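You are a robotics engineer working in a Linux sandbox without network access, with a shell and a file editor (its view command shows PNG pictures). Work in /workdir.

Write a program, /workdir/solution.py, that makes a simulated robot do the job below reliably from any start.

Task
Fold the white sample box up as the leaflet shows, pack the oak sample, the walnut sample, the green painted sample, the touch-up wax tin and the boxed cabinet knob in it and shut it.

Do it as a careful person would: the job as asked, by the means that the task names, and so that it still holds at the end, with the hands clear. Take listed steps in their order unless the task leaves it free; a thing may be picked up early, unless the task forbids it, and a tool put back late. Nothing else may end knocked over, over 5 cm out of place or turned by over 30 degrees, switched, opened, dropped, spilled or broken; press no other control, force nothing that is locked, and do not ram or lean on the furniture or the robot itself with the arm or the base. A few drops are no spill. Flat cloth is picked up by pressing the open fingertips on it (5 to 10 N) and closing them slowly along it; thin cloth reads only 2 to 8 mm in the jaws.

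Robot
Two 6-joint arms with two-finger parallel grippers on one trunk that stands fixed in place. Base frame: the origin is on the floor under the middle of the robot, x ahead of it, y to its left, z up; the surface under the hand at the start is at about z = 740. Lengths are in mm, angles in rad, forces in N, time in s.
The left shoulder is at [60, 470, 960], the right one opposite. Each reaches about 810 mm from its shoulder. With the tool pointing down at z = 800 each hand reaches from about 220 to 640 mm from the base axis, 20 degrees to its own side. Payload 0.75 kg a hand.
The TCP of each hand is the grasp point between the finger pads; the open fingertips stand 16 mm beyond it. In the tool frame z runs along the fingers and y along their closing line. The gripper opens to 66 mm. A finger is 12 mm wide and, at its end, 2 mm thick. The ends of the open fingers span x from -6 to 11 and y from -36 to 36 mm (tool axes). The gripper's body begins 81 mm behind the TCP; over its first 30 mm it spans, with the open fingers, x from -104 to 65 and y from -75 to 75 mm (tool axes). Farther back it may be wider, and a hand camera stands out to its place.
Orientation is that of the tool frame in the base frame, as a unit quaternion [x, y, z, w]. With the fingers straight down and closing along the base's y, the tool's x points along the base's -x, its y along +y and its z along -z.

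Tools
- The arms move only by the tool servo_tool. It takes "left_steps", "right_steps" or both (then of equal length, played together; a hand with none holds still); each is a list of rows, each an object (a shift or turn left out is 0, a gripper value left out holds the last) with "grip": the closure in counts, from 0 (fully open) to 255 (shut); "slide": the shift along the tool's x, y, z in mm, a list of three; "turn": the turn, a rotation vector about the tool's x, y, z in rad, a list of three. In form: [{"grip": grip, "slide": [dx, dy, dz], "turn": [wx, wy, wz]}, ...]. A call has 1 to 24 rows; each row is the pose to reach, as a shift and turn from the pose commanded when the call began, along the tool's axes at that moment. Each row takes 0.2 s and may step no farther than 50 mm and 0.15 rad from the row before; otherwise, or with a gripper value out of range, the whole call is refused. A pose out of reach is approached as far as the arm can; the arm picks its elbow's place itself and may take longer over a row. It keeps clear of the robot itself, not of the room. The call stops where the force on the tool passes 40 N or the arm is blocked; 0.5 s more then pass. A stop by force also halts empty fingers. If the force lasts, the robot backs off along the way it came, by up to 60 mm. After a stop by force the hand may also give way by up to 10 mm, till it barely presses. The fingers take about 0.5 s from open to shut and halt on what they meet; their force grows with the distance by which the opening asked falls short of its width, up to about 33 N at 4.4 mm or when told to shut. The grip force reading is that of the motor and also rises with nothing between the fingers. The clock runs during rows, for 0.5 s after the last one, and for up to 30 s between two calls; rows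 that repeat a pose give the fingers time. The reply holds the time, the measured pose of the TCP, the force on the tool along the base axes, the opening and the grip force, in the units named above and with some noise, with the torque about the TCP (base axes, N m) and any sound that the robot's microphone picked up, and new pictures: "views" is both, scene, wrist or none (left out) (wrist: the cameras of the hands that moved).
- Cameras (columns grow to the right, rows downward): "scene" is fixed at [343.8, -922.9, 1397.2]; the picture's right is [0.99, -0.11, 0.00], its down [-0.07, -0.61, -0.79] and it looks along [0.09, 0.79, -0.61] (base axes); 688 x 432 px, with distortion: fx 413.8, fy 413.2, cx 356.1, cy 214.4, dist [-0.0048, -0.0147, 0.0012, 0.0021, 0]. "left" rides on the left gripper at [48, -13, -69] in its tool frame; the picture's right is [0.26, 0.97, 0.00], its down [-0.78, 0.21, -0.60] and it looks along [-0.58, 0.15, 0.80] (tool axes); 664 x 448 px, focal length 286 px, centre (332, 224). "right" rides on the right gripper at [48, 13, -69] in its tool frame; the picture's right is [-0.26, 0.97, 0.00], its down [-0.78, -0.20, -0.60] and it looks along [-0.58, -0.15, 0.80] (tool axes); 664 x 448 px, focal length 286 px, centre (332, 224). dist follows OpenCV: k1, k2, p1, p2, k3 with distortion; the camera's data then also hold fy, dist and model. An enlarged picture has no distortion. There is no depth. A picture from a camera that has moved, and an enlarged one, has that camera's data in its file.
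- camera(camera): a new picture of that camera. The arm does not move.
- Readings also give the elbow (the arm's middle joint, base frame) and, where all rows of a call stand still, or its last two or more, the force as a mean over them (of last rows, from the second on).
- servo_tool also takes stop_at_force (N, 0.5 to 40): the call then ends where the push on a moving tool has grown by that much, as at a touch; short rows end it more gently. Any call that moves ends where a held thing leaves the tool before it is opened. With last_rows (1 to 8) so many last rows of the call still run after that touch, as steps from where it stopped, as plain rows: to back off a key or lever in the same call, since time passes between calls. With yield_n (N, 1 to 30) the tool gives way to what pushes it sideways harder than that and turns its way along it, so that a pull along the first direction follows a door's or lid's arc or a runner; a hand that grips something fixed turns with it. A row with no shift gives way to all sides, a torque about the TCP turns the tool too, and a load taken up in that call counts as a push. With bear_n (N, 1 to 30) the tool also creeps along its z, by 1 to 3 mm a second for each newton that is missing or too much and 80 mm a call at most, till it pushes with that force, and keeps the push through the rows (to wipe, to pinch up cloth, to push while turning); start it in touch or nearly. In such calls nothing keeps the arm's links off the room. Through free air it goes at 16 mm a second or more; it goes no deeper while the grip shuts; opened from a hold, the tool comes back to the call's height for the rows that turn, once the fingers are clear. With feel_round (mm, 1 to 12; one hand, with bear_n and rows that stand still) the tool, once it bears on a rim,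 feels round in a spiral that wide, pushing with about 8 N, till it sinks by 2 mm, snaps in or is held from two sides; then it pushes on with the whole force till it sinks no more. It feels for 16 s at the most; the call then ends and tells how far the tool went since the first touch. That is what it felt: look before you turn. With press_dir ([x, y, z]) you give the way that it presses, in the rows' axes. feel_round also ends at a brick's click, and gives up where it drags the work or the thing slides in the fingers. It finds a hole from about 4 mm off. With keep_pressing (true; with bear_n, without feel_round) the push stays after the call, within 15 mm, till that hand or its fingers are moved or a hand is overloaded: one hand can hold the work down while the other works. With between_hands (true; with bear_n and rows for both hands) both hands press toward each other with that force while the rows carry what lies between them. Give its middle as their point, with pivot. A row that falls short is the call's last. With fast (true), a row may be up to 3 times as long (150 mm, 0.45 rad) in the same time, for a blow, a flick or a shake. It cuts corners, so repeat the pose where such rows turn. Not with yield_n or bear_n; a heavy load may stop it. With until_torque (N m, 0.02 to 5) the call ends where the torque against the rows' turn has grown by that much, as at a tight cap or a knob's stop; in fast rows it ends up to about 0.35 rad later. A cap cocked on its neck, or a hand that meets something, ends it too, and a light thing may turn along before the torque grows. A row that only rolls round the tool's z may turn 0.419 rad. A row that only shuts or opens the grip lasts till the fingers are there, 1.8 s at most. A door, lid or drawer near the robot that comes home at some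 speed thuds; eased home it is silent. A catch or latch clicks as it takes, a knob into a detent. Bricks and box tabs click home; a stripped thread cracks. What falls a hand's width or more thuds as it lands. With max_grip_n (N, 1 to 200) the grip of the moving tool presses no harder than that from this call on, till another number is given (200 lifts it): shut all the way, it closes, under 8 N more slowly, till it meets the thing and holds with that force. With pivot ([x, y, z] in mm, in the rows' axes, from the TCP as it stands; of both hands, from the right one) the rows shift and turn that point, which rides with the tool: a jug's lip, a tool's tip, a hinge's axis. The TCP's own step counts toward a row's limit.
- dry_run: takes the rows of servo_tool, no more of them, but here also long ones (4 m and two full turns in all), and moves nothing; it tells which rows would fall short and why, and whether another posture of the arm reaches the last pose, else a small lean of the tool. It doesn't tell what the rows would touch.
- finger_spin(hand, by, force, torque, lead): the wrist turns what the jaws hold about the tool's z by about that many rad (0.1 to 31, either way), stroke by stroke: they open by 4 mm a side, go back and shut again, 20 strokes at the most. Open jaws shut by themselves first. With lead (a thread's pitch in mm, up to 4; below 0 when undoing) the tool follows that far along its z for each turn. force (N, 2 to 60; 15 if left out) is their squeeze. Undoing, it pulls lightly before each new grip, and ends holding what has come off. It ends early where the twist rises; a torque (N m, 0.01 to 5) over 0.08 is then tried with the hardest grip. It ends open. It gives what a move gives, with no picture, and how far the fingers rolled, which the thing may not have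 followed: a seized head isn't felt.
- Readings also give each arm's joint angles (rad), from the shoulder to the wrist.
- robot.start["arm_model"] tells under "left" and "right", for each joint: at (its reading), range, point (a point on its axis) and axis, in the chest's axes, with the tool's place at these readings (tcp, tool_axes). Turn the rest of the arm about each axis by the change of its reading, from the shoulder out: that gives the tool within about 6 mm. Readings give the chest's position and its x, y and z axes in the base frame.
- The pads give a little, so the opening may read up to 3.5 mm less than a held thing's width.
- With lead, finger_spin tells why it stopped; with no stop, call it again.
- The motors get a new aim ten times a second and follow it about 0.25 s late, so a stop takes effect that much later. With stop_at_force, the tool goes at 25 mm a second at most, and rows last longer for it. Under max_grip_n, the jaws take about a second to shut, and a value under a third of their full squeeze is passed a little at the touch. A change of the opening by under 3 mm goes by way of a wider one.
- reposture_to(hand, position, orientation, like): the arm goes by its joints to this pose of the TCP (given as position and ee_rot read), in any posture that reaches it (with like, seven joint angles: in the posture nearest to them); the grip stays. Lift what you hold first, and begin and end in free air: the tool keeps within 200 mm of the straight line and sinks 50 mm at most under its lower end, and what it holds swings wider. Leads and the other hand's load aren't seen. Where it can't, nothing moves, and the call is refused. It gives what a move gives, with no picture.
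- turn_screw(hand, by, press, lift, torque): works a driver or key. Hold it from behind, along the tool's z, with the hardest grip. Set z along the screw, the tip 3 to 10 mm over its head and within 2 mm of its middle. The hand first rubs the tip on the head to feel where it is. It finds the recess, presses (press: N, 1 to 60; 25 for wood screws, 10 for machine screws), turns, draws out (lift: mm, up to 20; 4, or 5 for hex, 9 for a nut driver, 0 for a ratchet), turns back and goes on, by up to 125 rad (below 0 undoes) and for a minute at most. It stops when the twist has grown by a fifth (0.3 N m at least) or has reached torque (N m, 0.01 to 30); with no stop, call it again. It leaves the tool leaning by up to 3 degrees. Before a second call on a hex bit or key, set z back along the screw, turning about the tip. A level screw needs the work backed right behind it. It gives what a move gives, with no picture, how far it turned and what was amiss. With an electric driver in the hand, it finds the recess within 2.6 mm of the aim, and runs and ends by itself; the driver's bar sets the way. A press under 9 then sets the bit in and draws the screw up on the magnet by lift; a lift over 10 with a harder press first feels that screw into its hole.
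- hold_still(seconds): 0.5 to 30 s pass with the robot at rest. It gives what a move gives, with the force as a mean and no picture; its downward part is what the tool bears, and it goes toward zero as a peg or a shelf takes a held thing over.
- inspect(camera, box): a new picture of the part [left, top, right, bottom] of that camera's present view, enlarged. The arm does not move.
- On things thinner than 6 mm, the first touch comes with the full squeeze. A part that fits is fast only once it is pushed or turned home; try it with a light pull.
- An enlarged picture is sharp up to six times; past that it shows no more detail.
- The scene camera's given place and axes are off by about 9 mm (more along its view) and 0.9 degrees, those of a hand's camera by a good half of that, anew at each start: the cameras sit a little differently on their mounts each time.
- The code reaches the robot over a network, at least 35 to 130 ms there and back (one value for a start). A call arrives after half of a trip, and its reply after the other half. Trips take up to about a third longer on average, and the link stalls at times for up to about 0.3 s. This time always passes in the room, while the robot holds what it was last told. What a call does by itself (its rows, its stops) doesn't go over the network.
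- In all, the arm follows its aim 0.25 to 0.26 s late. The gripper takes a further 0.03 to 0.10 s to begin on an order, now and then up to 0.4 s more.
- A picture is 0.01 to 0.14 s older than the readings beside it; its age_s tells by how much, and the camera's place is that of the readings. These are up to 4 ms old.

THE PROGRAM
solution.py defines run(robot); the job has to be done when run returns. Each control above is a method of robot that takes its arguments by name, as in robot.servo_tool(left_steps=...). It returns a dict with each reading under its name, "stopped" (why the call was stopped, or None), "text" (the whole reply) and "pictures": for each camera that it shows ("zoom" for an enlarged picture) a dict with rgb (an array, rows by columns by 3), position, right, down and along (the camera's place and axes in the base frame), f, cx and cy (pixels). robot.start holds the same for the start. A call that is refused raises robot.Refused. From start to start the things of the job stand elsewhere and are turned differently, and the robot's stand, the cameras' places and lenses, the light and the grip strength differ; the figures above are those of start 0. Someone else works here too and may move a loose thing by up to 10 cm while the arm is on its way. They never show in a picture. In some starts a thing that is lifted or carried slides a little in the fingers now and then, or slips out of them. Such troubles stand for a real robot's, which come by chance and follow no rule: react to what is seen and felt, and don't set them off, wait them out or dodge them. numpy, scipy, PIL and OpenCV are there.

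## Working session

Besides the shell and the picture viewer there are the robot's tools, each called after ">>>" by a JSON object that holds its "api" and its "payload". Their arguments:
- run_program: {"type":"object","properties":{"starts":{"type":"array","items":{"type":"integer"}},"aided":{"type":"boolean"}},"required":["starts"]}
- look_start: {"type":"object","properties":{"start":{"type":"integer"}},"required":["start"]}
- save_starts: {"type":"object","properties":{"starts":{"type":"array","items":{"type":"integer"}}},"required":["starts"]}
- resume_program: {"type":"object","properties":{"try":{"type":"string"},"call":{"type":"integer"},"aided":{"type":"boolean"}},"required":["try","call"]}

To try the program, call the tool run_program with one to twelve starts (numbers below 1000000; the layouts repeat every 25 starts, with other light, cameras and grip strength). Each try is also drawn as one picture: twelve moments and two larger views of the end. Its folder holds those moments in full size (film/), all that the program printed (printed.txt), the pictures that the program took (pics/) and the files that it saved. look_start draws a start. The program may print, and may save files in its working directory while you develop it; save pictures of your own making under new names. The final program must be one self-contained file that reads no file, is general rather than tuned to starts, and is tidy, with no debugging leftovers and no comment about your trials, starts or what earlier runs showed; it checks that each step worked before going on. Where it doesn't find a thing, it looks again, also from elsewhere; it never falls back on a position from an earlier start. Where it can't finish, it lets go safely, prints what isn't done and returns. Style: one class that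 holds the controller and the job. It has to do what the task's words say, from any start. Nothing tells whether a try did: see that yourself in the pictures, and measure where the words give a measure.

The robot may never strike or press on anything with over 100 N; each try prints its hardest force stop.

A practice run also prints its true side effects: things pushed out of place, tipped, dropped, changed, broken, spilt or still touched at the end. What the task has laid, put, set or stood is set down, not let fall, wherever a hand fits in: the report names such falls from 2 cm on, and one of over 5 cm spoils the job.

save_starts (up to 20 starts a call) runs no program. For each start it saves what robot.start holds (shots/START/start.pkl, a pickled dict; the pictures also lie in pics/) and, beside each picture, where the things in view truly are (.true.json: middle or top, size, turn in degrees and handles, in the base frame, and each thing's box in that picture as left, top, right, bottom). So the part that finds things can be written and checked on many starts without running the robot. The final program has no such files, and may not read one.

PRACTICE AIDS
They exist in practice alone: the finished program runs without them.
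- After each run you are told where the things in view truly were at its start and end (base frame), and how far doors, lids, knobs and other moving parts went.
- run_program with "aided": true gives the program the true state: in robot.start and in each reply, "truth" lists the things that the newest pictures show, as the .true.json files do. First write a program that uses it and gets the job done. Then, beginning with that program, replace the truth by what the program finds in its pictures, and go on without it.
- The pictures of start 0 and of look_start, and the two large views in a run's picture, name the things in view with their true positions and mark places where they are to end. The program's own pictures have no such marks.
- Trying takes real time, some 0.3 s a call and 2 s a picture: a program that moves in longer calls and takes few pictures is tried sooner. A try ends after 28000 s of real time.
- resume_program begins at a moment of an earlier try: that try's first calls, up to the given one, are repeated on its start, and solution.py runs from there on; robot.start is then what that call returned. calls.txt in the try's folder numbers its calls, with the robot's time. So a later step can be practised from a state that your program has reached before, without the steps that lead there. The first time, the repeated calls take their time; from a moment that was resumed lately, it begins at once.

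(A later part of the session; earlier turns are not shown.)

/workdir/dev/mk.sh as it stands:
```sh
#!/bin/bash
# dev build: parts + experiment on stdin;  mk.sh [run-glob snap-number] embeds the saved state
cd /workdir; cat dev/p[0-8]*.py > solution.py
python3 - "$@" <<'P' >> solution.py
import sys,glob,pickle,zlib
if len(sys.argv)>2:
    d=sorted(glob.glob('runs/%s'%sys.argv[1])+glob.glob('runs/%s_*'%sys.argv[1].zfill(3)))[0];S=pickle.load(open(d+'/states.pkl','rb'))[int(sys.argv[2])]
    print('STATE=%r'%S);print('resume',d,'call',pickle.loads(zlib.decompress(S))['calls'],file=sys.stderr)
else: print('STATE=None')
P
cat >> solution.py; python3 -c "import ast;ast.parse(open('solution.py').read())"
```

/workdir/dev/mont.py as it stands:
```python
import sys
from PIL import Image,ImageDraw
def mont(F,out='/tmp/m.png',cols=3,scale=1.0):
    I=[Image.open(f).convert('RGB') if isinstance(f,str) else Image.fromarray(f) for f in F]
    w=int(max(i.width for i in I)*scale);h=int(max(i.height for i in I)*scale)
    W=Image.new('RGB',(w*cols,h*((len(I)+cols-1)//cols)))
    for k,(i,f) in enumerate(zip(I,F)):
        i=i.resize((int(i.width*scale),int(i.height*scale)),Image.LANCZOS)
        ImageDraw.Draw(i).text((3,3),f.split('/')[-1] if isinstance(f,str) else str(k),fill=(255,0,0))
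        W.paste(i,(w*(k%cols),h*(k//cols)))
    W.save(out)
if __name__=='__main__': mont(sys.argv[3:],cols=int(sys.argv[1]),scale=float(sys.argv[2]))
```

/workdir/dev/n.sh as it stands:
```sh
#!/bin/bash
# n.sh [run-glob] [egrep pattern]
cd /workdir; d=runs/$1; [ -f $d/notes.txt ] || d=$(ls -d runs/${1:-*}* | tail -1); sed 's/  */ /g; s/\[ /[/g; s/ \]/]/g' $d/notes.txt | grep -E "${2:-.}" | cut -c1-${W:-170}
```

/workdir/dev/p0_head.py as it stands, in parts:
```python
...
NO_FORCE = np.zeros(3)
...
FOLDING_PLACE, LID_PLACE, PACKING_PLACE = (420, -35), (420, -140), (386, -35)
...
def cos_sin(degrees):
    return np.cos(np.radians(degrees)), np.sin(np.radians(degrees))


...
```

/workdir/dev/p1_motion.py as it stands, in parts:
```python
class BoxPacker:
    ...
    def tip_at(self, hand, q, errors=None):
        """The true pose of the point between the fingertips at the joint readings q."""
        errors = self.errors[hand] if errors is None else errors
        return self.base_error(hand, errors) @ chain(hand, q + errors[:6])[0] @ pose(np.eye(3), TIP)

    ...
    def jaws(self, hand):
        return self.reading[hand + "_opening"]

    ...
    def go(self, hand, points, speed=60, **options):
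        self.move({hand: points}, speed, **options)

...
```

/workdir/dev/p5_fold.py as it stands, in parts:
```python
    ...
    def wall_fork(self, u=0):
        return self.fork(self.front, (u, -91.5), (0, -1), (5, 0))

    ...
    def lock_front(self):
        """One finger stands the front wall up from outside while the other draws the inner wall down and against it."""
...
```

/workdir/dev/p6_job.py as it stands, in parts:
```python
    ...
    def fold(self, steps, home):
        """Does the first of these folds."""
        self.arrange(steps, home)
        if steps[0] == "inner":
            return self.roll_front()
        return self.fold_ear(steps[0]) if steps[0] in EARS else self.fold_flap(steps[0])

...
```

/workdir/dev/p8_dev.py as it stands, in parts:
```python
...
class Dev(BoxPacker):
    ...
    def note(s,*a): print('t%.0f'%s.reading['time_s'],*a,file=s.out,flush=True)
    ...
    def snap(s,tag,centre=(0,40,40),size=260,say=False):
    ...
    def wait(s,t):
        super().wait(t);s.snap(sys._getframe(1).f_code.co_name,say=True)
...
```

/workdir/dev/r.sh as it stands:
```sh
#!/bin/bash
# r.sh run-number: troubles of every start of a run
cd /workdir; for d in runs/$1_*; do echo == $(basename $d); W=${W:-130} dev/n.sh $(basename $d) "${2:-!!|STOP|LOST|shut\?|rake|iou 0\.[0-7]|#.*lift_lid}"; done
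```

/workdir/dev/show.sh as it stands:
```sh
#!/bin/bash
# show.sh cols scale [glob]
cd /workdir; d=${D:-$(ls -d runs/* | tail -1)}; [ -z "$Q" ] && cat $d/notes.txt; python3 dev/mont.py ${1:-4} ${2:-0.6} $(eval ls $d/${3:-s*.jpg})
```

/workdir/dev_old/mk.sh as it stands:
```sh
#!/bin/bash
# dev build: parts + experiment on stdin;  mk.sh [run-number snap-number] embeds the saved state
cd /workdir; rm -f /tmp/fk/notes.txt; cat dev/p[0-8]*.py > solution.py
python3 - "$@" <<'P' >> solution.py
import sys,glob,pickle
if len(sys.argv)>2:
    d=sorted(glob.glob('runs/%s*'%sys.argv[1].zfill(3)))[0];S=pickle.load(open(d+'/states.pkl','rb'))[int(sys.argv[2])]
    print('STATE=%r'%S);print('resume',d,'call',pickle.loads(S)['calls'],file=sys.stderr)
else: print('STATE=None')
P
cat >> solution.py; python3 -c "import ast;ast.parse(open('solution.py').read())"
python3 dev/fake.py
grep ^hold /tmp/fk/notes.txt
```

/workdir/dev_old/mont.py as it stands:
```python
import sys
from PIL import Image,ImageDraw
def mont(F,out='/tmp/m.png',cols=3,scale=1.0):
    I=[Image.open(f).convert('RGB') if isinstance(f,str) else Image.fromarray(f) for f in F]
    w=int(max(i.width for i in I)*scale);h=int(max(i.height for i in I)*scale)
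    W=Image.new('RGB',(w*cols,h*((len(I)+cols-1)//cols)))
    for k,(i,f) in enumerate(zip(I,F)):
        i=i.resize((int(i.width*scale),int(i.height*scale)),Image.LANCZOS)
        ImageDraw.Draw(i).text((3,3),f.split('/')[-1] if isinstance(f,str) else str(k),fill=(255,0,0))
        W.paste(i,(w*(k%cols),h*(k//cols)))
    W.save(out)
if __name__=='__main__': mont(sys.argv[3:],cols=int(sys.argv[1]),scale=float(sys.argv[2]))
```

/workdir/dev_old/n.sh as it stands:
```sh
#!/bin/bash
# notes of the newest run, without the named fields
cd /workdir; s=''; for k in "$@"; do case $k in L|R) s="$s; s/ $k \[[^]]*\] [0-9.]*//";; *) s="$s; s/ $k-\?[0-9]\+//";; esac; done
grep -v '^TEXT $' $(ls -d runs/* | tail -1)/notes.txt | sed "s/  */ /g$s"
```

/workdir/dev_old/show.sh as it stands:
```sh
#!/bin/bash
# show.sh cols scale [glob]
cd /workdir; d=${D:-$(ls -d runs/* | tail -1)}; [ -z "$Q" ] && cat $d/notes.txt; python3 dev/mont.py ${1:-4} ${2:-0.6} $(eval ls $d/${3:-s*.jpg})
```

```bash
cd /workdir/dev; W=260 ./n.sh 084_start20 | head -20; echo; W=160 ./n.sh 084_start22 | awk '/folding the front wall/{f=1} f' | head -16; ./r.sh 084 'heard|curl|!!|STOP|LOST|iou 0\.[0-7]|rake' | awk '/start2[02]/{f=0} /start(21|23|24|44)/{f=1} f'
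```

```text
t0 > finding the blank #1
t22 STOP a move ended early: out of reach [(array([-61. , 365. , 120.5]), [2.8, -1.8, 0.7]), (array([-291.1, -282. , 293.2]), [2.0, 1.7, 0.9])] 
left hand out of reach, approached as far as the arm can: row 10 (row 10: the arm would meet the robot's body; short by 5.0 mm and 0.017 rad)
t22 !! finding the blank a move ended early: out of reach
t22 #2 trouble box 388 54 36.0 err -1.8 0.2 0.1
t28 v2 watch box 388 56 36.2 err -1.8 2.7 0.3 ag 173/183
t28 v2 watch boxe 511 316 err [-1.9 4.2 -0.7]
t28 > finding the blank #3
t50 STOP a move ended early: out of reach [(array([-62.2, 365.3, 121.5]), [1.4, -3.7, 1.4]), (array([-290.8, -283.3, 293.4]), [4.1, 2.7, 2.5])] 
left hand out of reach, approached as far as the arm can: row 10 (row 10: the arm would meet the robot's body; short by 7.0 mm and 0.017 rad)
t50 !! finding the blank a move ended early: out of reach
t50 #4 trouble box 388 54 36.1 err -2.0 0.1 0.1
t56 v4 watch box 389 56 36.5 err -0.9 2.0 0.6 ag 161/184
t56 > finding the blank #5
t78 STOP a move ended early: out of reach [(array([-62.2, 365.5, 120.9]), [2.6, -1.3, 2.2]), (array([-290.4, -284.4, 293.9]), [3.2, 2.2, 2.4])] 
left hand out of reach, approached as far as the arm can: row 10 (row 10: the arm would meet the robot's body; short by 6.0 mm and 0.017 rad)
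t78 !! finding the blank a move ended early: out of reach
t78 #6 trouble box 388 54 36.0 err -2.0 0.6 0.1
t84 END #7 box 388 54 36.0 err -2.2 0.6 0.1 {'oak ': [-216.0, -204.0, 9.0], 'waln': [-101.0, -355.0, 9.0], 'gree': [17.0, -431.0, 9.0], 'touc': [297.0, 362.0, 10.0], 'boxe': [251.0, 137.0, 12.0]}

t368 > folding the front wall #14
t372 v34 confi box 416 -36 -0.5 err -0.3 -0.3 0.2 ag 34/34
t394 v35 pry box 416 -36 -0.6 err -0.8 0.0 0.4 ag 34/34
t408 #15 curl_front box 416 -36 -0.6 err -1.1 0.2 0.2 FW50/84 WT30/64 IW20/67
t442 v36 watch box 418 -35 0.0 err -0.8 0.8 0.3 WT30/43 IW20/64 ag 117/161
t442 v36 watch gree 741 -222 err [2.4 -3.2 -32.6]
t456 v37 watch box 418 -36 0.1 err 0.1 0.3 0.4 FW90/48 WT83/43 IW97/64 ag 116/140
t456 v37 watch gree 742 -222 err [2.8 -3.3 -32.8]
t456 > folding the near wing #16
t456 tow to 420 -185 0
t462 v38 LOST box 418 -36 0.1 err 0.2 0.3 0.3 FW90/48 WT83/43 IW97/64 ag 2/15
t466 v39 watch box 418 -36 0.1 err 0.1 0.2 0.4 FW90/48 WT83/43 IW97/64 ag 113/138
t466 v39 watch gree 743 -222 err [3.6 -3.5 -32.5]
t477 force [2.2 32.1] go grip_wall
t485 v40 LOST box 420 -185 0.0 err 0.1 -60.7 -0.8 WT83/33 IW97/50 ag 45/153
t485 v40 LOST box 420 -172 0.0 err 0.1 -47.7 -0.8 WT83/33 IW97/50 ag 50/151
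== 084_start21
t403 #15 curl_front box 415 -36 -1.0 err -2.9 1.5 0.7 RFE85/90 FW50/88 WT30/90 IW20/41
t423 heard : click, click
== 084_start23
t457 #15 curl_front box 413 -42 -1.6 err 1.9 1.6 0.0 RFE86/91 FW50/90 WT30/98 IW20/28
t476 heard : click, click
== 084_start24
t245 !! not done
t428 #17 curl_front box 418 -39 0.5 err 5.1 1.8 0.3 LS86/90 FW50/90 WT30/98 IW20/29
t447 heard : click, click
== 084_start44
t296 !! not done
t501 #17 curl_front box 417 -33 -1.6 err -6.1 -4.4 -0.4 LS79/91 LBE86/93 FW50/87 WT30/88 IW20/43
t520 heard : click, click
t785 v70 held oak iou 0.79 28303 jaws 45.5 tilt 0 dz 9 h 89
```

```bash
cd /workdir/dev; ./mk.sh 084_start22 15 <<'E'
def run(robot):
    s=Dev(robot);Dev.always=['front','top','inner'];s.trace=['lock_front'];wall=s.wall_fork(-15)
    s.go(s.front, [wall(-34, 78, -10, 34), wall(-15, 108, -10, 34), wall(20, 122, -10, 34), wall(110, 118, -10, 34),
                       wall(125, 70, -35, 40), wall(105, 36, -55, 48)], 100)
    s.lock_front()
E
```

```text
resume runs/084_start22 call 207
```

>>> {"api": "resume_program", "payload": {"try": "084_start22", "call": 207, "aided": true}}

```text
start 22: the program ran to its end; ended at 433 s after 21 calls; force stops 0; side effects: sample box is still touched; picture: runs/085_start22/film.png
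truly, at the start (base frame, mm): white sample box middle [438.0, -150.0, 741.0], turned 13.0 degrees; oak sample middle [546.0, -420.0, 749.0], turned 97.0 degrees; white sample box inside top [437.0, -148.0, 743.0], turned 13.0 degrees; walnut sample middle [386.0, -491.0, 749.0], turned -17.0 degrees; green painted sample middle [739.0, -219.0, 749.0], turned -169.0 degrees; touch-up wax tin middle [359.0, 355.0, 750.0], turned -143.0 degrees; boxed cabinet knob middle [563.0, 314.0, 752.0], turned 11.0 degrees; white sample box lid middle [387.0, 78.0, 741.0], turned to 0.0 degrees (shut 90.0, open 0.0); white sample box left lid wing middle [261.0, 53.0, 741.0], turned to 0.0 degrees (shut 90.0, open 0.0); white sample box lid flap middle [363.0, 185.0, 741.0], turned to 0.0 degrees (shut 90.0, open 0.0); white sample box back wall middle [412.0, -33.0, 741.0], turned to -0.0 degrees (shut 90.0, open 0.0); white sample box left front ear middle [327.0, -295.0, 741.0], turned to -0.0 degrees (shut 90.0, open 0.0); white sample box left back ear middle [276.0, -65.0, 741.0], turned to 0.0 degrees (shut 90.0, open 0.0); white sample box right lid wing middle [512.0, 109.0, 741.0], turned to 0.0 degrees (shut 90.0, open 0.0); white sample box left side middle [302.0, -180.0, 741.0], turned to 0.0 degrees (shut 90.0, open 0.0); white sample box front wall middle [463.0, -266.0, 741.0], turned to -0.0 degrees (shut 90.0, open 0.0)
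truly, at the end (base frame, mm): white sample box middle [418.0, -36.0, 741.0], turned 0.0 degrees; oak sample middle [546.0, -420.0, 749.0], turned 97.0 degrees; white sample box inside top [418.0, -34.0, 743.0], turned 0.0 degrees; walnut sample middle [386.0, -491.0, 749.0], turned -17.0 degrees; green painted sample middle [739.0, -219.0, 749.0], turned -169.0 degrees; touch-up wax tin middle [365.0, 425.0, 750.0], turned -143.0 degrees; boxed cabinet knob middle [542.0, 422.0, 752.0], turned 45.0 degrees; white sample box inner wall middle [417.0, -136.0, 801.0], turned to 63.8 degrees (shut 90.0, open 0.0); white sample box back wall middle [419.0, 84.0, 742.0], turned to 0.3 degrees (shut 90.0, open 0.0); white sample box wall top middle [417.0, -161.0, 788.0], turned to 42.9 degrees (shut 90.0, open 0.0); white sample box front wall middle [417.0, -144.0, 763.0], turned to 51.8 degrees (shut 90.0, open 0.0); white sample box left back ear middle [337.0, 50.0, 768.0], turned to 96.5 degrees (shut 90.0, open 0.0); white sample box right back ear middle [503.0, 53.0, 771.0], turned to 87.5 degrees (shut 90.0, open 0.0); white sample box left front ear middle [336.0, -124.0, 768.0], turned to 89.6 degrees (shut 90.0, open 0.0); white sample box right front ear middle [502.0, -125.0, 771.0], turned to 88.1 degrees (shut 90.0, open 0.0); white sample box right side middle [532.0, -36.0, 769.0], turned to 85.9 degrees (shut 90.0, open 0.0)
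truly, parts that move: white sample box lid turns from 90 (shut) to 0 (open) degrees: 0 at the start, -0.3 to 0 on the way, -0.1 at the end; white sample box left lid wing turns from 90 (shut) to 0 (open) degrees: 0 at the start, 0 to 0.3 on the way, 0.2 at the end; white sample box lid flap turns from 90 (shut) to 0 (open) degrees: 0 at the start, 0 to 0.2 on the way, 0.2 at the end; white sample box back wall turns from 90 (shut) to 0 (open) degrees: -0 at the start, -0 to 1.1 on the way, 0.3 at the end; white sample box left front ear turns from 90 (shut) to 0 (open) degrees: -0 at the start, -71.5 to 166.5 on the way, 89.6 at the end; white sample box left back ear turns from 90 (shut) to 0 (open) degrees: 0 at the start, -71.4 to 169.5 on the way, 96.5 at the end; white sample box right lid wing turns from 90 (shut) to 0 (open) degrees: 0 at the start, 0 to 0.2 on the way, 0.2 at the end; white sample box left side turns from 90 (shut) to 0 (open) degrees: 0 at the start, 0 to 158.9 on the way, 91.4 at the end
```

```bash
cd /workdir/dev; ./n.sh 085 | sed 's/box.*err//'; Q=1 ./show.sh 4 0.42
```

```text
t416 #16 lock_front  -1.1 0.3 0.3 RFE86/92 FW50/90 WT30/42 IW20/38
t416 (array([1.6, 75.1, 6.4]), 1.1) (array([-2.9, -68.1, 51.7]), 63.7)
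t417 #17 lock_front  -1.1 0.5 0.3 RFE86/93 FW50/90 WT30/51 IW20/44
t417 (array([1.5, 75.1, 6.2]), 1.1) (array([-2.4, -67.5, 42.5]), 60.5)
t419 #18 lock_front  -1.1 0.5 0.3 RFE86/94 FW50/90 WT30/65 IW20/60
t419 (array([1.5, 75.1, 6.2]), 1.4) (array([-5.1, -69.4, 27.5]), 49.0)
t421 #19 lock_front  -1.1 0.5 0.3 FW50/88 WT30/78 IW20/73
t421 (array([1.5, 75.1, 6.2]), 1.4) (array([-5.8, -76.1, 15.6]), 32.8)
t423 #20 lock_front  -1.3 0.1 0.0 RFE86/91 FW50/90 WT30/82 IW20/84
t423 (array([1.7, 75.2, 6.4]), 1.1) (array([-5.3, -81.6, 15.4]), 21.6)
t424 #21 lock_front  -2.1 -0.3 -0.4 FW50/90 WT30/69 IW20/111
t424 (array([2. , 75.5, 6.5]), 1.4) (array([-3.6, -87.5, 15.2]), 8.6)
t426 #22 lock_front  -2.1 -0.3 -0.4 FW50/90 WT30/69 IW20/111
t426 (array([2. , 75.5, 6.4]), 1.1) (array([-3.5, -87.2, 13.7]), 8.6)
t428 #23 lock_front  -2.3 -0.2 -0.1 FW50/90 WT30/74 IW20/107
t428 (array([2.2, 75.6, 6.4]), 1.4) (array([-3.3, -88.3, 14.1]), 10.8)
t430 #24 lock_front  -2.6 -0.4 -0.2 FW50/90 WT30/69 IW20/111
t430 (array([2.2, 75.6, 6.3]), 1.1) (array([-3. , -87.2, 13.6]), 8.6)
t433 #25 lock_front  -2.6 -0.4 -0.2 FW50/52 WT30/43 IW20/64
t433 (array([2.2, 75.5, 6.3]), 1.1) (array([-0.2, -88.8, 84.]), 40.0)
```

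```bash
cd /workdir/dev; ./mk.sh 084_start22 14 <<'E'
class X(Dev):
    def curl_front(self):
        hand, wall = self.front, self.wall_fork(-15)
        def bending(angle, radius=25, force=7):
            cos, sin = cos_sin(angle)
            return wall(1.5 * cos - radius * sin, 56.5 + radius * cos + 1.5 * sin, -6, 48, force * max(cos, 0.2), force * sin)
        self.snap('pre',say=True)
        self.go(hand, [wall(123, 10, -4)], 90)
        self.go(hand, [wall(120, 0, -4), wall(118, 0, -4, down=3), wall(114, 0, -4, 60, 2, 3)]
                + [wall(out, z, -4, 60, 2) for out, z in ((114, 0), (113, 8), (111, 16), (105, 30), (93, 48))], 40)
        self.trace=['curl_front','lock_front']
        self.go(hand, [wall(68, 62, -4, 60, 1), wall(40, 74, -4, 54, 1), wall(12, 80, -4, 48, 2), bending(0, force=3)], 50)
        for a in (30,60,90,110,125):
            self.go(hand, [bending(a)], 50)
        self.wait(3)
        self.go(hand, [wall(-38, 35, -10, 34, 0, 5)], 50)
        self.wait(2)
        self.go(hand, [wall(-34, 78, -10, 34), wall(-15, 108, -10, 34), wall(20, 122, -10, 34), wall(110, 118, -10, 34),
                       wall(125, 70, -35, 40), wall(105, 36, -55, 48)], 100)
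def run(robot):
    s=X(robot);Dev.always=['front','top','inner']
    s.fold(['inner'],FOLDING_PLACE)
E
```

```text
resume runs/084_start22 call 189
```

>>> {"api": "resume_program", "payload": {"try": "084_start22", "call": 189, "aided": true}}

```text
start 22: the program ran to its end; ended at 461 s after 72 calls; force stops 0; side effects: none; picture: runs/086_start22/film.png
truly, at the start (base frame, mm): white sample box middle [438.0, -150.0, 741.0], turned 13.0 degrees; oak sample middle [546.0, -420.0, 749.0], turned 97.0 degrees; white sample box inside top [437.0, -148.0, 743.0], turned 13.0 degrees; walnut sample middle [386.0, -491.0, 749.0], turned -17.0 degrees; green painted sample middle [739.0, -219.0, 749.0], turned -169.0 degrees; touch-up wax tin middle [359.0, 355.0, 750.0], turned -143.0 degrees; boxed cabinet knob middle [563.0, 314.0, 752.0], turned 11.0 degrees; white sample box lid middle [387.0, 78.0, 741.0], turned to 0.0 degrees (shut 90.0, open 0.0); white sample box left lid wing middle [261.0, 53.0, 741.0], turned to 0.0 degrees (shut 90.0, open 0.0); white sample box lid flap middle [363.0, 185.0, 741.0], turned to 0.0 degrees (shut 90.0, open 0.0); white sample box back wall middle [412.0, -33.0, 741.0], turned to -0.0 degrees (shut 90.0, open 0.0); white sample box left front ear middle [327.0, -295.0, 741.0], turned to -0.0 degrees (shut 90.0, open 0.0); white sample box left back ear middle [276.0, -65.0, 741.0], turned to 0.0 degrees (shut 90.0, open 0.0); white sample box right lid wing middle [512.0, 109.0, 741.0], turned to 0.0 degrees (shut 90.0, open 0.0); white sample box left side middle [302.0, -180.0, 741.0], turned to 0.0 degrees (shut 90.0, open 0.0); white sample box front wall middle [463.0, -266.0,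 741.0], turned to -0.0 degrees (shut 90.0, open 0.0)
truly, at the end (base frame, mm): white sample box middle [419.0, -35.0, 741.0], turned 0.0 degrees; oak sample middle [546.0, -420.0, 749.0], turned 97.0 degrees; white sample box inside top [419.0, -34.0, 743.0], turned 0.0 degrees; walnut sample middle [386.0, -491.0, 749.0], turned -17.0 degrees; green painted sample middle [739.0, -219.0, 749.0], turned -169.0 degrees; touch-up wax tin middle [365.0, 425.0, 750.0], turned -143.0 degrees; boxed cabinet knob middle [542.0, 422.0, 752.0], turned 45.0 degrees; white sample box wall top middle [418.0, -124.0, 797.0], turned to 84.2 degrees (shut 90.0, open 0.0); white sample box left back ear middle [337.0, 50.0, 768.0], turned to 96.5 degrees (shut 90.0, open 0.0); white sample box left lid wing middle [291.0, 202.0, 742.0], turned to 0.2 degrees (shut 90.0, open 0.0); white sample box front wall middle [418.0, -127.0, 769.0], turned to 89.5 degrees (shut 90.0, open 0.0); white sample box inner wall middle [418.0, -120.0, 770.0], turned to 95.0 degrees (shut 90.0, open 0.0); white sample box lid middle [420.0, 198.0, 742.0], turned to -0.0 degrees (shut 90.0, open 0.0); white sample box left side middle [308.0, -35.0, 769.0], turned to 91.3 degrees (shut 90.0, open 0.0); white sample box back wall middle [419.0, 84.0, 742.0], turned to 0.0 degrees (shut 90.0, open 0.0); white sample box right back ear middle [502.0, 54.0, 770.0], turned to 87.5 degrees (shut 90.0, open 0.0)
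truly, parts that move: white sample box lid turns from 90 (shut) to 0 (open) degrees: 0 at the start, -0.3 to 0 on the way, -0 at the end; white sample box left lid wing turns from 90 (shut) to 0 (open) degrees: 0 at the start, 0 to 0.3 on the way, 0.2 at the end; white sample box lid flap turns from 90 (shut) to 0 (open) degrees: 0 at the start, 0 to 0.2 on the way, 0.2 at the end; white sample box back wall turns from 90 (shut) to 0 (open) degrees: -0 at the start, -0 to 1.4 on the way, 0 at the end; white sample box left front ear turns from 90 (shut) to 0 (open) degrees: -0 at the start, -71.5 to 166.5 on the way, 89.6 at the end; white sample box left back ear turns from 90 (shut) to 0 (open) degrees: 0 at the start, -71.4 to 169.5 on the way, 96.5 at the end; white sample box right lid wing turns from 90 (shut) to 0 (open) degrees: 0 at the start, 0 to 0.2 on the way, 0.2 at the end; white sample box left side turns from 90 (shut) to 0 (open) degrees: 0 at the start, 0 to 158.9 on the way, 91.3 at the end
```

```bash
cd /workdir/dev; ./n.sh 086 | sed 's/box.*err//; s/(array(\[[^]]*\]), [0-9.]*) (array/(/'; Q=1 ./show.sh 4 0.42 's0[12]*curl*'
```

```text
t372 v34 confi  -0.0 -0.3 0.3 FW0/-0 WT0/0 IW0/0 ag 34/34
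t394 v35 pry  -0.9 0.0 0.3 FW0/-0 WT0/-0 IW8/7 ag 33/33
t394 #15 pre  -0.9 0.0 0.3 FW50/-0 WT30/-0 IW20/7
t401 #16 curl_front  -1.0 -0.2 0.3 FW50/54 WT30/50 IW20/33
t401 (([-14.5, -64.7, 89.7]), 47.9)
t402 #17 curl_front  -1.0 -0.1 0.3 FW50/69 WT30/50 IW20/32
t402 (([-20.5, -42.7, 88.]), 47.5)
t402 #18 curl_front  -1.0 -0.1 0.3 FW50/67 WT30/65 IW20/34
t402 (([-21.4, -38.1, 73.7]), 47.5)
t403 #19 curl_front  -1.0 -0.1 0.3 FW50/66 WT30/77 IW20/36
t403 (([-20.9, -36.4, 62.2]), 47.2)
t404 #20 curl_front  -1.0 -0.1 0.3 FW50/66 WT30/73 IW20/41
t404 (([-21.1, -36. , 60.8]), 47.5)
t405 #21 curl_front  -1.0 -0.1 0.3 FW50/67 WT30/68 IW20/47
t405 (([-21. , -35.7, 60.]), 47.5)
t409 #22 curl_front  -1.3 -0.1 0.3 RFE86/92 FW50/69 WT30/64 IW20/53
t410 #23 curl_front  -1.3 -0.1 0.3 LS88/92 LFE92/102 RFE86/101 FW50/75 WT30/56 IW20/62
t410 (([-18.5, -33.9, 54.]), 34.9)
t412 #24 curl_front  -1.3 -0.1 0.3 LS88/92 LFE92/104 RFE86/104 FW50/79 WT30/54 IW20/63
t416 #25 curl_front  -1.3 -0.2 0.3 LS88/92 FW50/42 WT30/38 IW20/33
t416 (([-17.4, -184.2, 55.5]), 48.2)
t420 #26 lock_front  -1.5 -0.2 0.2 LS88/92 RFE86/92 FW50/90 WT30/43 IW20/35
t420 (([-4.4, -67.7, 54.4]), 64.1)
t421 #27 lock_front  -1.5 -0.2 0.2 LS88/92 RFE86/93 FW50/91 WT30/52 IW20/41
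t421 (([-3.7, -66.8, 44.6]), 60.5)
t424 #28 lock_front  -1.5 -0.2 0.2 RFE86/92 FW50/89 WT30/67 IW20/59
t424 (([-5.8, -70.3, 28.3]), 46.8)
t426 #29 lock_front  -1.5 -0.2 0.2 FW50/88 WT30/84 IW20/65
t426 (([-5.7, -75.6, 17.1]), 33.5)
t427 #30 lock_front  -1.8 -0.2 0.2 RFE86/91 FW50/90 WT30/90 IW20/72
t427 (([-4.3, -79.8, 18.1]), 23.8)
t429 #31 lock_front  -2.5 -0.3 -0.2 FW50/90 WT30/76 IW20/94
t429 (([-3.6, -82.7, 18.7]), 18.0)
t431 #32 lock_front  -3.0 -0.4 -0.3 FW50/90 WT30/70 IW20/110
t431 (([-3.2, -87. , 15.7]), 8.6)
t433 #33 lock_front  -3.0 -0.4 -0.4 FW50/90 WT30/79 IW20/101
t433 (([-3. , -88.2, 15.5]), 11.2)
t435 #34 lock_front  -3.0 -0.4 -0.3 FW50/90 WT30/73 IW20/107
t435 (([-2.9, -87. , 15.1]), 8.6)
t438 #35 lock_front  -3.0 -0.4 -0.3 FW50/90 WT30/73 IW20/106
t438 (([-1.1, -88.2, 84.4]), 39.6)
t446 v36 watch  -0.7 -0.0 0.3 FW50/90 WT30/73 IW20/106 ag 115/160
t446 v36 watch gree 743 -224 err [4.3 -4.7 -30.9]
t457 heard : click, click
t461 v37 watch  0.3 0.1 0.4 FW90/90 WT83/84 IW97/95 ag 121/138
t461 v37 watch gree 744 -223 err [4.7 -4.5 -32.4]
```

View /tmp/m.png

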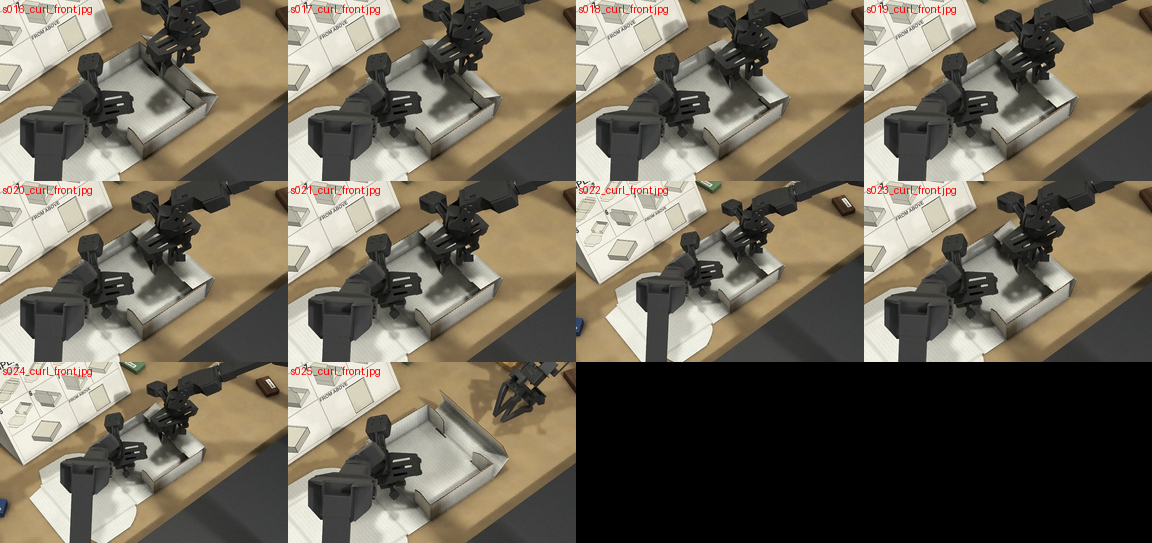

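```bash
cd /workdir/dev; cat > /tmp/x.py <<'E'
class X(Dev):
    def curl_front(self):
        hand, wall = self.front, self.wall_fork(-15)
        self.go(hand, [wall(123, 10, -4)], 90)
        self.go(hand, [wall(120, 0, -4), wall(118, 0, -4, down=3), wall(114, 0, -4, 60, 2, 3)]
                + [wall(out, z, -4, 60, 2) for out, z in ((114, 0), (113, 8), (111, 16), (105, 30), (93, 48))], 40)
        self.trace=['curl_front','lock_front']
        self.go(hand, [wall(72, 68, -4, 60, 1), wall(45, 86, -4, 50, 1), wall(15, 97, -4, 40, 1)],50)
        for p in [wall(-14, 98, -4, 34, 2), wall(-35, 87, -8, 34, 2, 1), wall(-46, 71, -10, 34, 2, 2), wall(-48, 58, -10, 34, 2, 3),wall(-46, 44, -10, 34, 1, 4),wall(-40, 33, -10, 34, 0, 5)]:
            self.go(hand, [p], 50)
        self.wait(5)
        self.go(hand, [wall(-44, 60, -10, 34),wall(-34, 82, -10, 34), wall(-15, 108, -10, 34), wall(20, 122, -10, 34), wall(110, 118, -10, 34),
                       wall(125, 70, -35, 40), wall(105, 36, -55, 48)], 100)
def run(robot):
    s=X(robot);Dev.always=['front','top','inner']
    s.curl_front();s.lock_front()
E
./mk.sh 086_start22 15 < /tmp/x.py
```

```text
resume runs/086_start22 call 203
```

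>>> {"api": "resume_program", "payload": {"try": "086_start22", "call": 203, "aided": true}}

```text
start 22: the program ran to its end; ended at 438 s after 40 calls; force stops 0; side effects: sample box is still touched; picture: runs/087_start22/film.png
truly, at the start (base frame, mm): white sample box middle [438.0, -150.0, 741.0], turned 13.0 degrees; oak sample middle [546.0, -420.0, 749.0], turned 97.0 degrees; white sample box inside top [437.0, -148.0, 743.0], turned 13.0 degrees; walnut sample middle [386.0, -491.0, 749.0], turned -17.0 degrees; green painted sample middle [739.0, -219.0, 749.0], turned -169.0 degrees; touch-up wax tin middle [359.0, 355.0, 750.0], turned -143.0 degrees; boxed cabinet knob middle [563.0, 314.0, 752.0], turned 11.0 degrees; white sample box lid middle [387.0, 78.0, 741.0], turned to 0.0 degrees (shut 90.0, open 0.0); white sample box left lid wing middle [261.0, 53.0, 741.0], turned to 0.0 degrees (shut 90.0, open 0.0); white sample box lid flap middle [363.0, 185.0, 741.0], turned to 0.0 degrees (shut 90.0, open 0.0); white sample box back wall middle [412.0, -33.0, 741.0], turned to -0.0 degrees (shut 90.0, open 0.0); white sample box left front ear middle [327.0, -295.0, 741.0], turned to -0.0 degrees (shut 90.0, open 0.0); white sample box left back ear middle [276.0, -65.0, 741.0], turned to 0.0 degrees (shut 90.0, open 0.0); white sample box right lid wing middle [512.0, 109.0, 741.0], turned to 0.0 degrees (shut 90.0, open 0.0); white sample box left side middle [302.0, -180.0, 741.0], turned to 0.0 degrees (shut 90.0, open 0.0); white sample box front wall middle [463.0, -266.0, 741.0], turned to -0.0 degrees (shut 90.0, open 0.0)
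truly, at the end (base frame, mm): white sample box middle [417.0, -36.0, 741.0], turned -1.0 degrees; oak sample middle [546.0, -420.0, 749.0], turned 97.0 degrees; white sample box inside top [417.0, -34.0, 743.0], turned -1.0 degrees; walnut sample middle [386.0, -491.0, 749.0], turned -17.0 degrees; green painted sample middle [739.0, -219.0, 749.0], turned -169.0 degrees; touch-up wax tin middle [365.0, 425.0, 750.0], turned -143.0 degrees; boxed cabinet knob middle [542.0, 422.0, 752.0], turned 45.0 degrees; white sample box wall top middle [417.0, -124.0, 798.0], turned to 69.7 degrees (shut 90.0, open 0.0); white sample box back wall middle [419.0, 84.0, 742.0], turned to 0.2 degrees (shut 90.0, open 0.0); white sample box inner wall middle [417.0, -120.0, 772.0], turned to 108.5 degrees (shut 90.0, open 0.0); white sample box front wall middle [417.0, -127.0, 769.0], turned to 89.8 degrees (shut 90.0, open 0.0); white sample box right back ear middle [501.0, 53.0, 770.0], turned to 87.5 degrees (shut 90.0, open 0.0); white sample box left back ear middle [336.0, 50.0, 769.0], turned to 96.5 degrees (shut 90.0, open 0.0); white sample box left front ear middle [335.0, -123.0, 769.0], turned to 89.6 degrees (shut 90.0, open 0.0); white sample box right front ear middle [499.0, -125.0, 770.0], turned to 89.6 degrees (shut 90.0, open 0.0); white sample box right side middle [530.0, -37.0, 769.0], turned to 88.4 degrees (shut 90.0, open 0.0)
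truly, parts that move: white sample box lid turns from 90 (shut) to 0 (open) degrees: 0 at the start, -0.1 to 0 on the way, -0.1 at the end; white sample box left lid wing turns from 90 (shut) to 0 (open) degrees: 0 at the start, 0 to 0.2 on the way, 0.2 at the end; white sample box lid flap turns from 90 (shut) to 0 (open) degrees: 0 at the start, 0 to 0 on the way, 0 at the end; white sample box back wall turns from 90 (shut) to 0 (open) degrees: -0 at the start, -0 to 1.2 on the way, 0.2 at the end; white sample box left front ear turns from 90 (shut) to 0 (open) degrees: -0 at the start, -0 to 95 on the way, 89.6 at the end; white sample box left back ear turns from 90 (shut) to 0 (open) degrees: 0 at the start, 0 to 96.6 on the way, 96.5 at the end; white sample box right lid wing turns from 90 (shut) to 0 (open) degrees: 0 at the start, 0 to 0 on the way, 0 at the end; white sample box left side turns from 90 (shut) to 0 (open) degrees: 0 at the start, 0 to 90.3 on the way, 90.2 at the end
```

```bash
cd /workdir/dev; ./n.sh 087 | sed 's/box.*err [^A-Z]*//; s/(array(\[[^]]*\]), [0-9.]*) (array/(/; s/[0-9]*\///g' | paste -sd' ' | sed 's/t[0-9]* #/\n#/g'
```

```text
#16 curl_front FW59 WT26 IW23 t401 (([-13.9, -86.6, 102.4]), 40.7) 
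#17 curl_front FW80 WT22 IW20 t402 (([-14.3, -57.9, 104.5]), 33.8) 
#18 curl_front RFE91 FW90 WT28 IW24 t403 (([-15.7, -37.2, 93.8]), 34.2) 
#19 curl_front RFE93 FW91 WT47 IW26 t404 (([-15.3, -26.2, 79.1]), 34.2) 
#20 curl_front RFE95 FW91 WT62 IW26 t405 (([-14.9, -22.6, 66.]), 33.8) 
#21 curl_front RFE92 FW88 WT81 IW28 t406 (([-15. , -25.6, 51.2]), 33.1) 
#22 curl_front FW88 WT94 IW31 t407 (([-15. , -31.3, 38.3]), 32.8) 
#23 curl_front FW88 WT97 IW32 
#24 curl_front FW49 WT55 IW16 t417 (([-17.4, -184.5, 55.6]), 47.5) 
#25 lock_front RFE94 FW90 WT60 IW16 t421 (([-5. , -67.8, 52.9]), 64.1) 
#26 lock_front RFE95 FW90 WT71 IW19 t422 (([-4.4, -67.3, 43.8]), 60.8) 
#27 lock_front RFE94 FW90 WT93 IW26 t424 (([-5.5, -69.2, 28.6]), 49.3) 
#28 lock_front RFE92 FW90 WT98 IW44 t426 (([-5.3, -74.1, 19.1]), 36.7) 
#29 lock_front RFE92 FW90 WT98 IW60 t427 (([-4.6, -79.1, 18.1]), 26.3) 
#30 lock_front FW89 WT94 IW67 t429 (([-4.1, -81. , 18.6]), 23.4) 
#31 lock_front RS90 FW89 WT80 IW87 t431 (([-4.1, -83.5, 17.9]), 17.3) 
#32 lock_front RFE92 FW90 WT76 IW92 t433 (([-3.8, -84.2, 18.2]), 19.4) 
#33 lock_front FW90 WT70 IW110 t435 (([-3.3, -87.3, 18.4]), 8.6) 
#34 lock_front FW90 WT70 IW108 t438 (([-1.8, -88.1, 84.3]), 39.6)
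```

```bash
cd /workdir/dev; cat > t.sh <<'E'
#!/bin/bash
./n.sh $1 | sed 's/box.*err [^A-Z]*//; s/(array(\[[^]]*\]), [0-9.]*) (array/(/; s/[0-9]*\///g' | paste -sd' ' | sed 's/t[0-9]* #/\n#/g'
E
chmod +x t.sh; ./mk.sh 087_start22 29 <<'E'
class X(Dev):
    def lock_front(self):
        hand, wall = self.front, self.wall_fork()
        def squeezing(tilt, span, down=0):
            return wall(2, 18, tilt, span, 2, down, 0)
        self.go(hand, [squeezing(0, 16), squeezing(0, 10)], 30, max_grip_n=200)
        for tilt in (-5, -10, -15, -15):
            if self.jaws(hand) > 11.5:
                self.note('A',tilt);self.go(hand, [squeezing(tilt, 10)] * 3, 30)
        for tilt in (3, 9, 14):
            if self.clicks < 2:
                self.note('B',tilt);self.go(hand, [squeezing(tilt, 10, 8)] * 3, 30)
        tip=self.tip_at(hand,self.aim[hand])
        self.go(hand, [*[(tip,40,NO_FORCE)] * 3, wall(1, 18, 3, 10, opening=40), wall(1, 85, 0, 10, opening=40)])
def run(robot):
    s=X(robot);Dev.always=['front','top','inner'];s.trace=['lock_front']
    s.lock_front()
E
```

```text
resume runs/087_start22 call 233
```

>>> {"api": "resume_program", "payload": {"try": "087_start22", "call": 233, "aided": true}}

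```text
start 22: the program ran to its end; ended at 443 s after 18 calls; force stops 0; side effects: sample box is still touched; picture: runs/088_start22/film.png
truly, at the start (base frame, mm): white sample box middle [438.0, -150.0, 741.0], turned 13.0 degrees; oak sample middle [546.0, -420.0, 749.0], turned 97.0 degrees; white sample box inside top [437.0, -148.0, 743.0], turned 13.0 degrees; walnut sample middle [386.0, -491.0, 749.0], turned -17.0 degrees; green painted sample middle [739.0, -219.0, 749.0], turned -169.0 degrees; touch-up wax tin middle [359.0, 355.0, 750.0], turned -143.0 degrees; boxed cabinet knob middle [563.0, 314.0, 752.0], turned 11.0 degrees; white sample box lid middle [387.0, 78.0, 741.0], turned to 0.0 degrees (shut 90.0, open 0.0); white sample box left lid wing middle [261.0, 53.0, 741.0], turned to 0.0 degrees (shut 90.0, open 0.0); white sample box lid flap middle [363.0, 185.0, 741.0], turned to 0.0 degrees (shut 90.0, open 0.0); white sample box back wall middle [412.0, -33.0, 741.0], turned to -0.0 degrees (shut 90.0, open 0.0); white sample box left front ear middle [327.0, -295.0, 741.0], turned to -0.0 degrees (shut 90.0, open 0.0); white sample box left back ear middle [276.0, -65.0, 741.0], turned to 0.0 degrees (shut 90.0, open 0.0); white sample box right lid wing middle [512.0, 109.0, 741.0], turned to 0.0 degrees (shut 90.0, open 0.0); white sample box left side middle [302.0, -180.0, 741.0], turned to 0.0 degrees (shut 90.0, open 0.0); white sample box front wall middle [463.0, -266.0, 741.0], turned to -0.0 degrees (shut 90.0, open 0.0)
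truly, at the end (base frame, mm): white sample box middle [418.0, -36.0, 741.0], turned 0.0 degrees; oak sample middle [546.0, -420.0, 749.0], turned 97.0 degrees; white sample box inside top [418.0, -34.0, 743.0], turned 0.0 degrees; walnut sample middle [386.0, -491.0, 749.0], turned -17.0 degrees; green painted sample middle [739.0, -219.0, 749.0], turned -169.0 degrees; touch-up wax tin middle [365.0, 425.0, 750.0], turned -143.0 degrees; boxed cabinet knob middle [542.0, 422.0, 752.0], turned 45.0 degrees; white sample box inner wall middle [417.0, -133.0, 800.0], turned to 51.0 degrees (shut 90.0, open 0.0); white sample box back wall middle [419.0, 83.0, 742.0], turned to 0.1 degrees (shut 90.0, open 0.0); white sample box wall top middle [417.0, -160.0, 788.0], turned to 57.3 degrees (shut 90.0, open 0.0); white sample box front wall middle [417.0, -144.0, 763.0], turned to 52.1 degrees (shut 90.0, open 0.0); white sample box right back ear middle [503.0, 53.0, 771.0], turned to 87.5 degrees (shut 90.0, open 0.0); white sample box left back ear middle [336.0, 50.0, 769.0], turned to 96.5 degrees (shut 90.0, open 0.0); white sample box left front ear middle [335.0, -124.0, 769.0], turned to 89.5 degrees (shut 90.0, open 0.0); white sample box right front ear middle [501.0, -126.0, 771.0], turned to 87.5 degrees (shut 90.0, open 0.0); white sample box right side middle [531.0, -37.0, 769.0], turned to 85.9 degrees (shut 90.0, open 0.0)
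truly, parts that move: white sample box lid turns from 90 (shut) to 0 (open) degrees: 0 at the start, 0 to 0 on the way, 0 at the end; white sample box left lid wing turns from 90 (shut) to 0 (open) degrees: 0 at the start, 0 to 0 on the way, 0 at the end; white sample box lid flap turns from 90 (shut) to 0 (open) degrees: 0 at the start, 0 to 0 on the way, 0 at the end; white sample box back wall turns from 90 (shut) to 0 (open) degrees: -0 at the start, -0 to 1.2 on the way, 0.1 at the end; white sample box left front ear turns from 90 (shut) to 0 (open) degrees: -0 at the start, -0 to 95 on the way, 89.5 at the end; white sample box left back ear turns from 90 (shut) to 0 (open) degrees: 0 at the start, 0 to 96.6 on the way, 96.5 at the end; white sample box right lid wing turns from 90 (shut) to 0 (open) degrees: 0 at the start, 0 to 0 on the way, 0 at the end; white sample box left side turns from 90 (shut) to 0 (open) degrees: 0 at the start, 0 to 90.3 on the way, 90.2 at the end
```

```bash
cd /workdir/dev; ./t.sh 088
```

```text
#30 lock_front FW89 WT96 IW65 t428 (([-3.6, -80.5, 18.5]), 23.0) t428 A -5 
#31 lock_front FW89 WT94 IW67 t430 (([-3.9, -81.2, 17.8]), 22.0) t430 A -10 
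#32 lock_front RS90 FW89 WT92 IW70 t432 (([-4. , -82. , 18.6]), 20.9) t432 A -15 
#33 lock_front RS90 FW89 WT84 IW82 t433 (([-3.8, -83.5, 19.5]), 18.4) t433 A -15 
#34 lock_front RS90 FW89 WT83 IW83 t434 (([-3.9, -83.6, 19.4]), 18.4) t434 B 3 
#35 lock_front FW90 WT81 IW86 t437 (([-3.7, -83.3, 20.1]), 18.4) t437 B 9 
#36 lock_front RFE92 FW90 WT78 IW89 t438 (([-3.5, -83.4, 19.1]), 19.8) t438 B 14 
#37 lock_front RFE92 FW91 WT77 IW90 t440 (([-3.1, -84.7, 18.2]), 23.8) 
#38 lock_front FW52 WT57 IW51 t443 (([0.7, -88.4, 86.2]), 40.7)
```

```bash
cd /workdir/dev; cat > /tmp/x.py <<'E'
class X(Dev):
    def lock_front(self):
        hand, wall = self.front, self.wall_fork()
        def round_wall(angle, down=0, opening=None):
            cos, sin = cos_sin(angle)
            low, radius = np.interp(angle, [-35, 0, 30, 60], [38, 28, 22, 12]), np.interp(angle, [30, 60], [43, 48])
            across, up = 7 + radius * cos + 1.5 * sin, np.interp(angle, [0, 90], [60, 57]) - radius * sin + 1.5 * cos - low
            return wall(2, low, -np.degrees(np.arctan2(up, across)), np.hypot(across, up), 4, down, opening)
        def squeezing(tilt, span=10, down=0):
            return wall(2, 12, tilt, span, 2, down, 0)
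        self.go(hand, [round_wall(angle, 10, 0) for angle in (40, 50, 60)], 20)
        self.go(hand, [squeezing(0, 30, 8), squeezing(6, 24, 2)], 30, max_grip_n=12)
        self.go(hand, [squeezing(6, 20)], 30, max_grip_n=200)
        for _ in range(4):
            self.go(hand, [squeezing(-5)] * 3, 30)
            through = self.jaws(hand) < 11.5
            if self.clicks < 2:
                self.go(hand, [squeezing(10, down=8)] * 3, 30)
            if through:
                break
        tip=self.tip_at(hand,self.aim[hand])
        self.go(hand, [*[(tip,40,NO_FORCE)] * 3, wall(1, 18, 3, 10, opening=40), wall(1, 85, 0, 10, opening=40)])
def run(robot):
    s=X(robot);Dev.always=['front','top','inner'];s.trace=['lock_front']
    s.lock_front()
E
./mk.sh 087_start22 27 < /tmp/x.py
```

```text
resume runs/087_start22 call 229
```

>>> {"api": "resume_program", "payload": {"try": "087_start22", "call": 229, "aided": true}}

```text
start 22: the program ran to its end; ended at 439 s after 16 calls; force stops 0; side effects: sample box is still touched; picture: runs/089_start22/film.png
truly, at the start (base frame, mm): white sample box middle [438.0, -150.0, 741.0], turned 13.0 degrees; oak sample middle [546.0, -420.0, 749.0], turned 97.0 degrees; white sample box inside top [437.0, -148.0, 743.0], turned 13.0 degrees; walnut sample middle [386.0, -491.0, 749.0], turned -17.0 degrees; green painted sample middle [739.0, -219.0, 749.0], turned -169.0 degrees; touch-up wax tin middle [359.0, 355.0, 750.0], turned -143.0 degrees; boxed cabinet knob middle [563.0, 314.0, 752.0], turned 11.0 degrees; white sample box lid middle [387.0, 78.0, 741.0], turned to 0.0 degrees (shut 90.0, open 0.0); white sample box left lid wing middle [261.0, 53.0, 741.0], turned to 0.0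 degrees (shut 90.0, open 0.0); white sample box lid flap middle [363.0, 185.0, 741.0], turned to 0.0 degrees (shut 90.0, open 0.0); white sample box back wall middle [412.0, -33.0, 741.0], turned to -0.0 degrees (shut 90.0, open 0.0); white sample box left front ear middle [327.0, -295.0, 741.0], turned to -0.0 degrees (shut 90.0, open 0.0); white sample box left back ear middle [276.0, -65.0, 741.0], turned to 0.0 degrees (shut 90.0, open 0.0); white sample box right lid wing middle [512.0, 109.0, 741.0], turned to 0.0 degrees (shut 90.0, open 0.0); white sample box left side middle [302.0, -180.0, 741.0], turned to 0.0 degrees (shut 90.0, open 0.0); white sample box front wall middle [463.0, -266.0, 741.0], turned to -0.0 degrees (shut 90.0, open 0.0)
truly, at the end (base frame, mm): white sample box middle [418.0, -35.0, 741.0], turned 0.0 degrees; oak sample middle [546.0, -420.0, 749.0], turned 97.0 degrees; white sample box inside top [418.0, -33.0, 743.0], turned 0.0 degrees; walnut sample middle [386.0, -491.0, 749.0], turned -17.0 degrees; green painted sample middle [739.0, -219.0, 749.0], turned -169.0 degrees; touch-up wax tin middle [365.0, 425.0, 750.0], turned -143.0 degrees; boxed cabinet knob middle [542.0, 422.0, 752.0], turned 45.0 degrees; white sample box back wall middle [419.0, 84.0, 741.0], turned to 0.1 degrees (shut 90.0, open 0.0); white sample box wall top middle [418.0, -124.0, 797.0], turned to 79.8 degrees (shut 90.0, open 0.0); white sample box inner wall middle [418.0, -120.0, 771.0], turned to 99.3 degrees (shut 90.0, open 0.0); white sample box front wall middle [418.0, -127.0, 769.0], turned to 89.6 degrees (shut 90.0, open 0.0); white sample box right back ear middle [501.0, 54.0, 770.0], turned to 87.5 degrees (shut 90.0, open 0.0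); white sample box left back ear middle [336.0, 50.0, 769.0], turned to 96.5 degrees (shut 90.0, open 0.0); white sample box left front ear middle [336.0, -123.0, 769.0], turned to 89.6 degrees (shut 90.0, open 0.0); white sample box right side middle [530.0, -36.0, 769.0], turned to 88.8 degrees (shut 90.0, open 0.0); white sample box left side middle [307.0, -35.0, 769.0], turned to 90.2 degrees (shut 90.0, open 0.0)
truly, parts that move: white sample box lid turns from 90 (shut) to 0 (open) degrees: 0 at the start, 0 to 0 on the way, 0 at the end; white sample box left lid wing turns from 90 (shut) to 0 (open) degrees: 0 at the start, 0 to 0 on the way, 0 at the end; white sample box lid flap turns from 90 (shut) to 0 (open) degrees: 0 at the start, 0 to 0 on the way, 0 at the end; white sample box back wall turns from 90 (shut) to 0 (open) degrees: -0 at the start, -0 to 1.2 on the way, 0.1 at the end; white sample box left front ear turns from 90 (shut) to 0 (open) degrees: -0 at the start, -0 to 95 on the way, 89.6 at the end; white sample box left back ear turns from 90 (shut) to 0 (open) degrees: 0 at the start, 0 to 96.6 on the way, 96.5 at the end; white sample box right lid wing turns from 90 (shut) to 0 (open) degrees: 0 at the start, 0 to 0 on the way, 0 at the end; white sample box left side turns from 90 (shut) to 0 (open) degrees: 0 at the start, 0 to 90.3 on the way, 90.2 at the end
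```

```bash
cd /workdir/dev; ./t.sh 089
```

```text
#28 lock_front RFE92 FW90 WT98 IW47 t426 (([-4.5, -74. , 14.8]), 37.4) 
#29 lock_front RFE92 FW90 WT98 IW60 t427 (([-4.3, -78.2, 11.6]), 28.8) 
#30 lock_front RFE91 FW90 WT96 IW62 t428 (([-3.9, -78.7, 11.6]), 28.1) 
#31 lock_front FW89 WT78 IW91 t430 (([-3.7, -83.4, 13.4]), 17.3) 
#32 lock_front RFE92 FW90 WT74 IW96 t432 (([-3.2, -84.2, 12.7]), 19.8) 
#33 lock_front FW90 WT71 IW109 t434 (([-2.5, -87.1, 12.6]), 8.6) t436 heard : click, click 
#34 lock_front FW90 WT80 IW100 t436 (([-1.3, -88.6, 11.1]), 11.5) 
#35 lock_front FW90 WT80 IW99 t438 (([-1.1, -88.2, 85.6]), 40.3)
```

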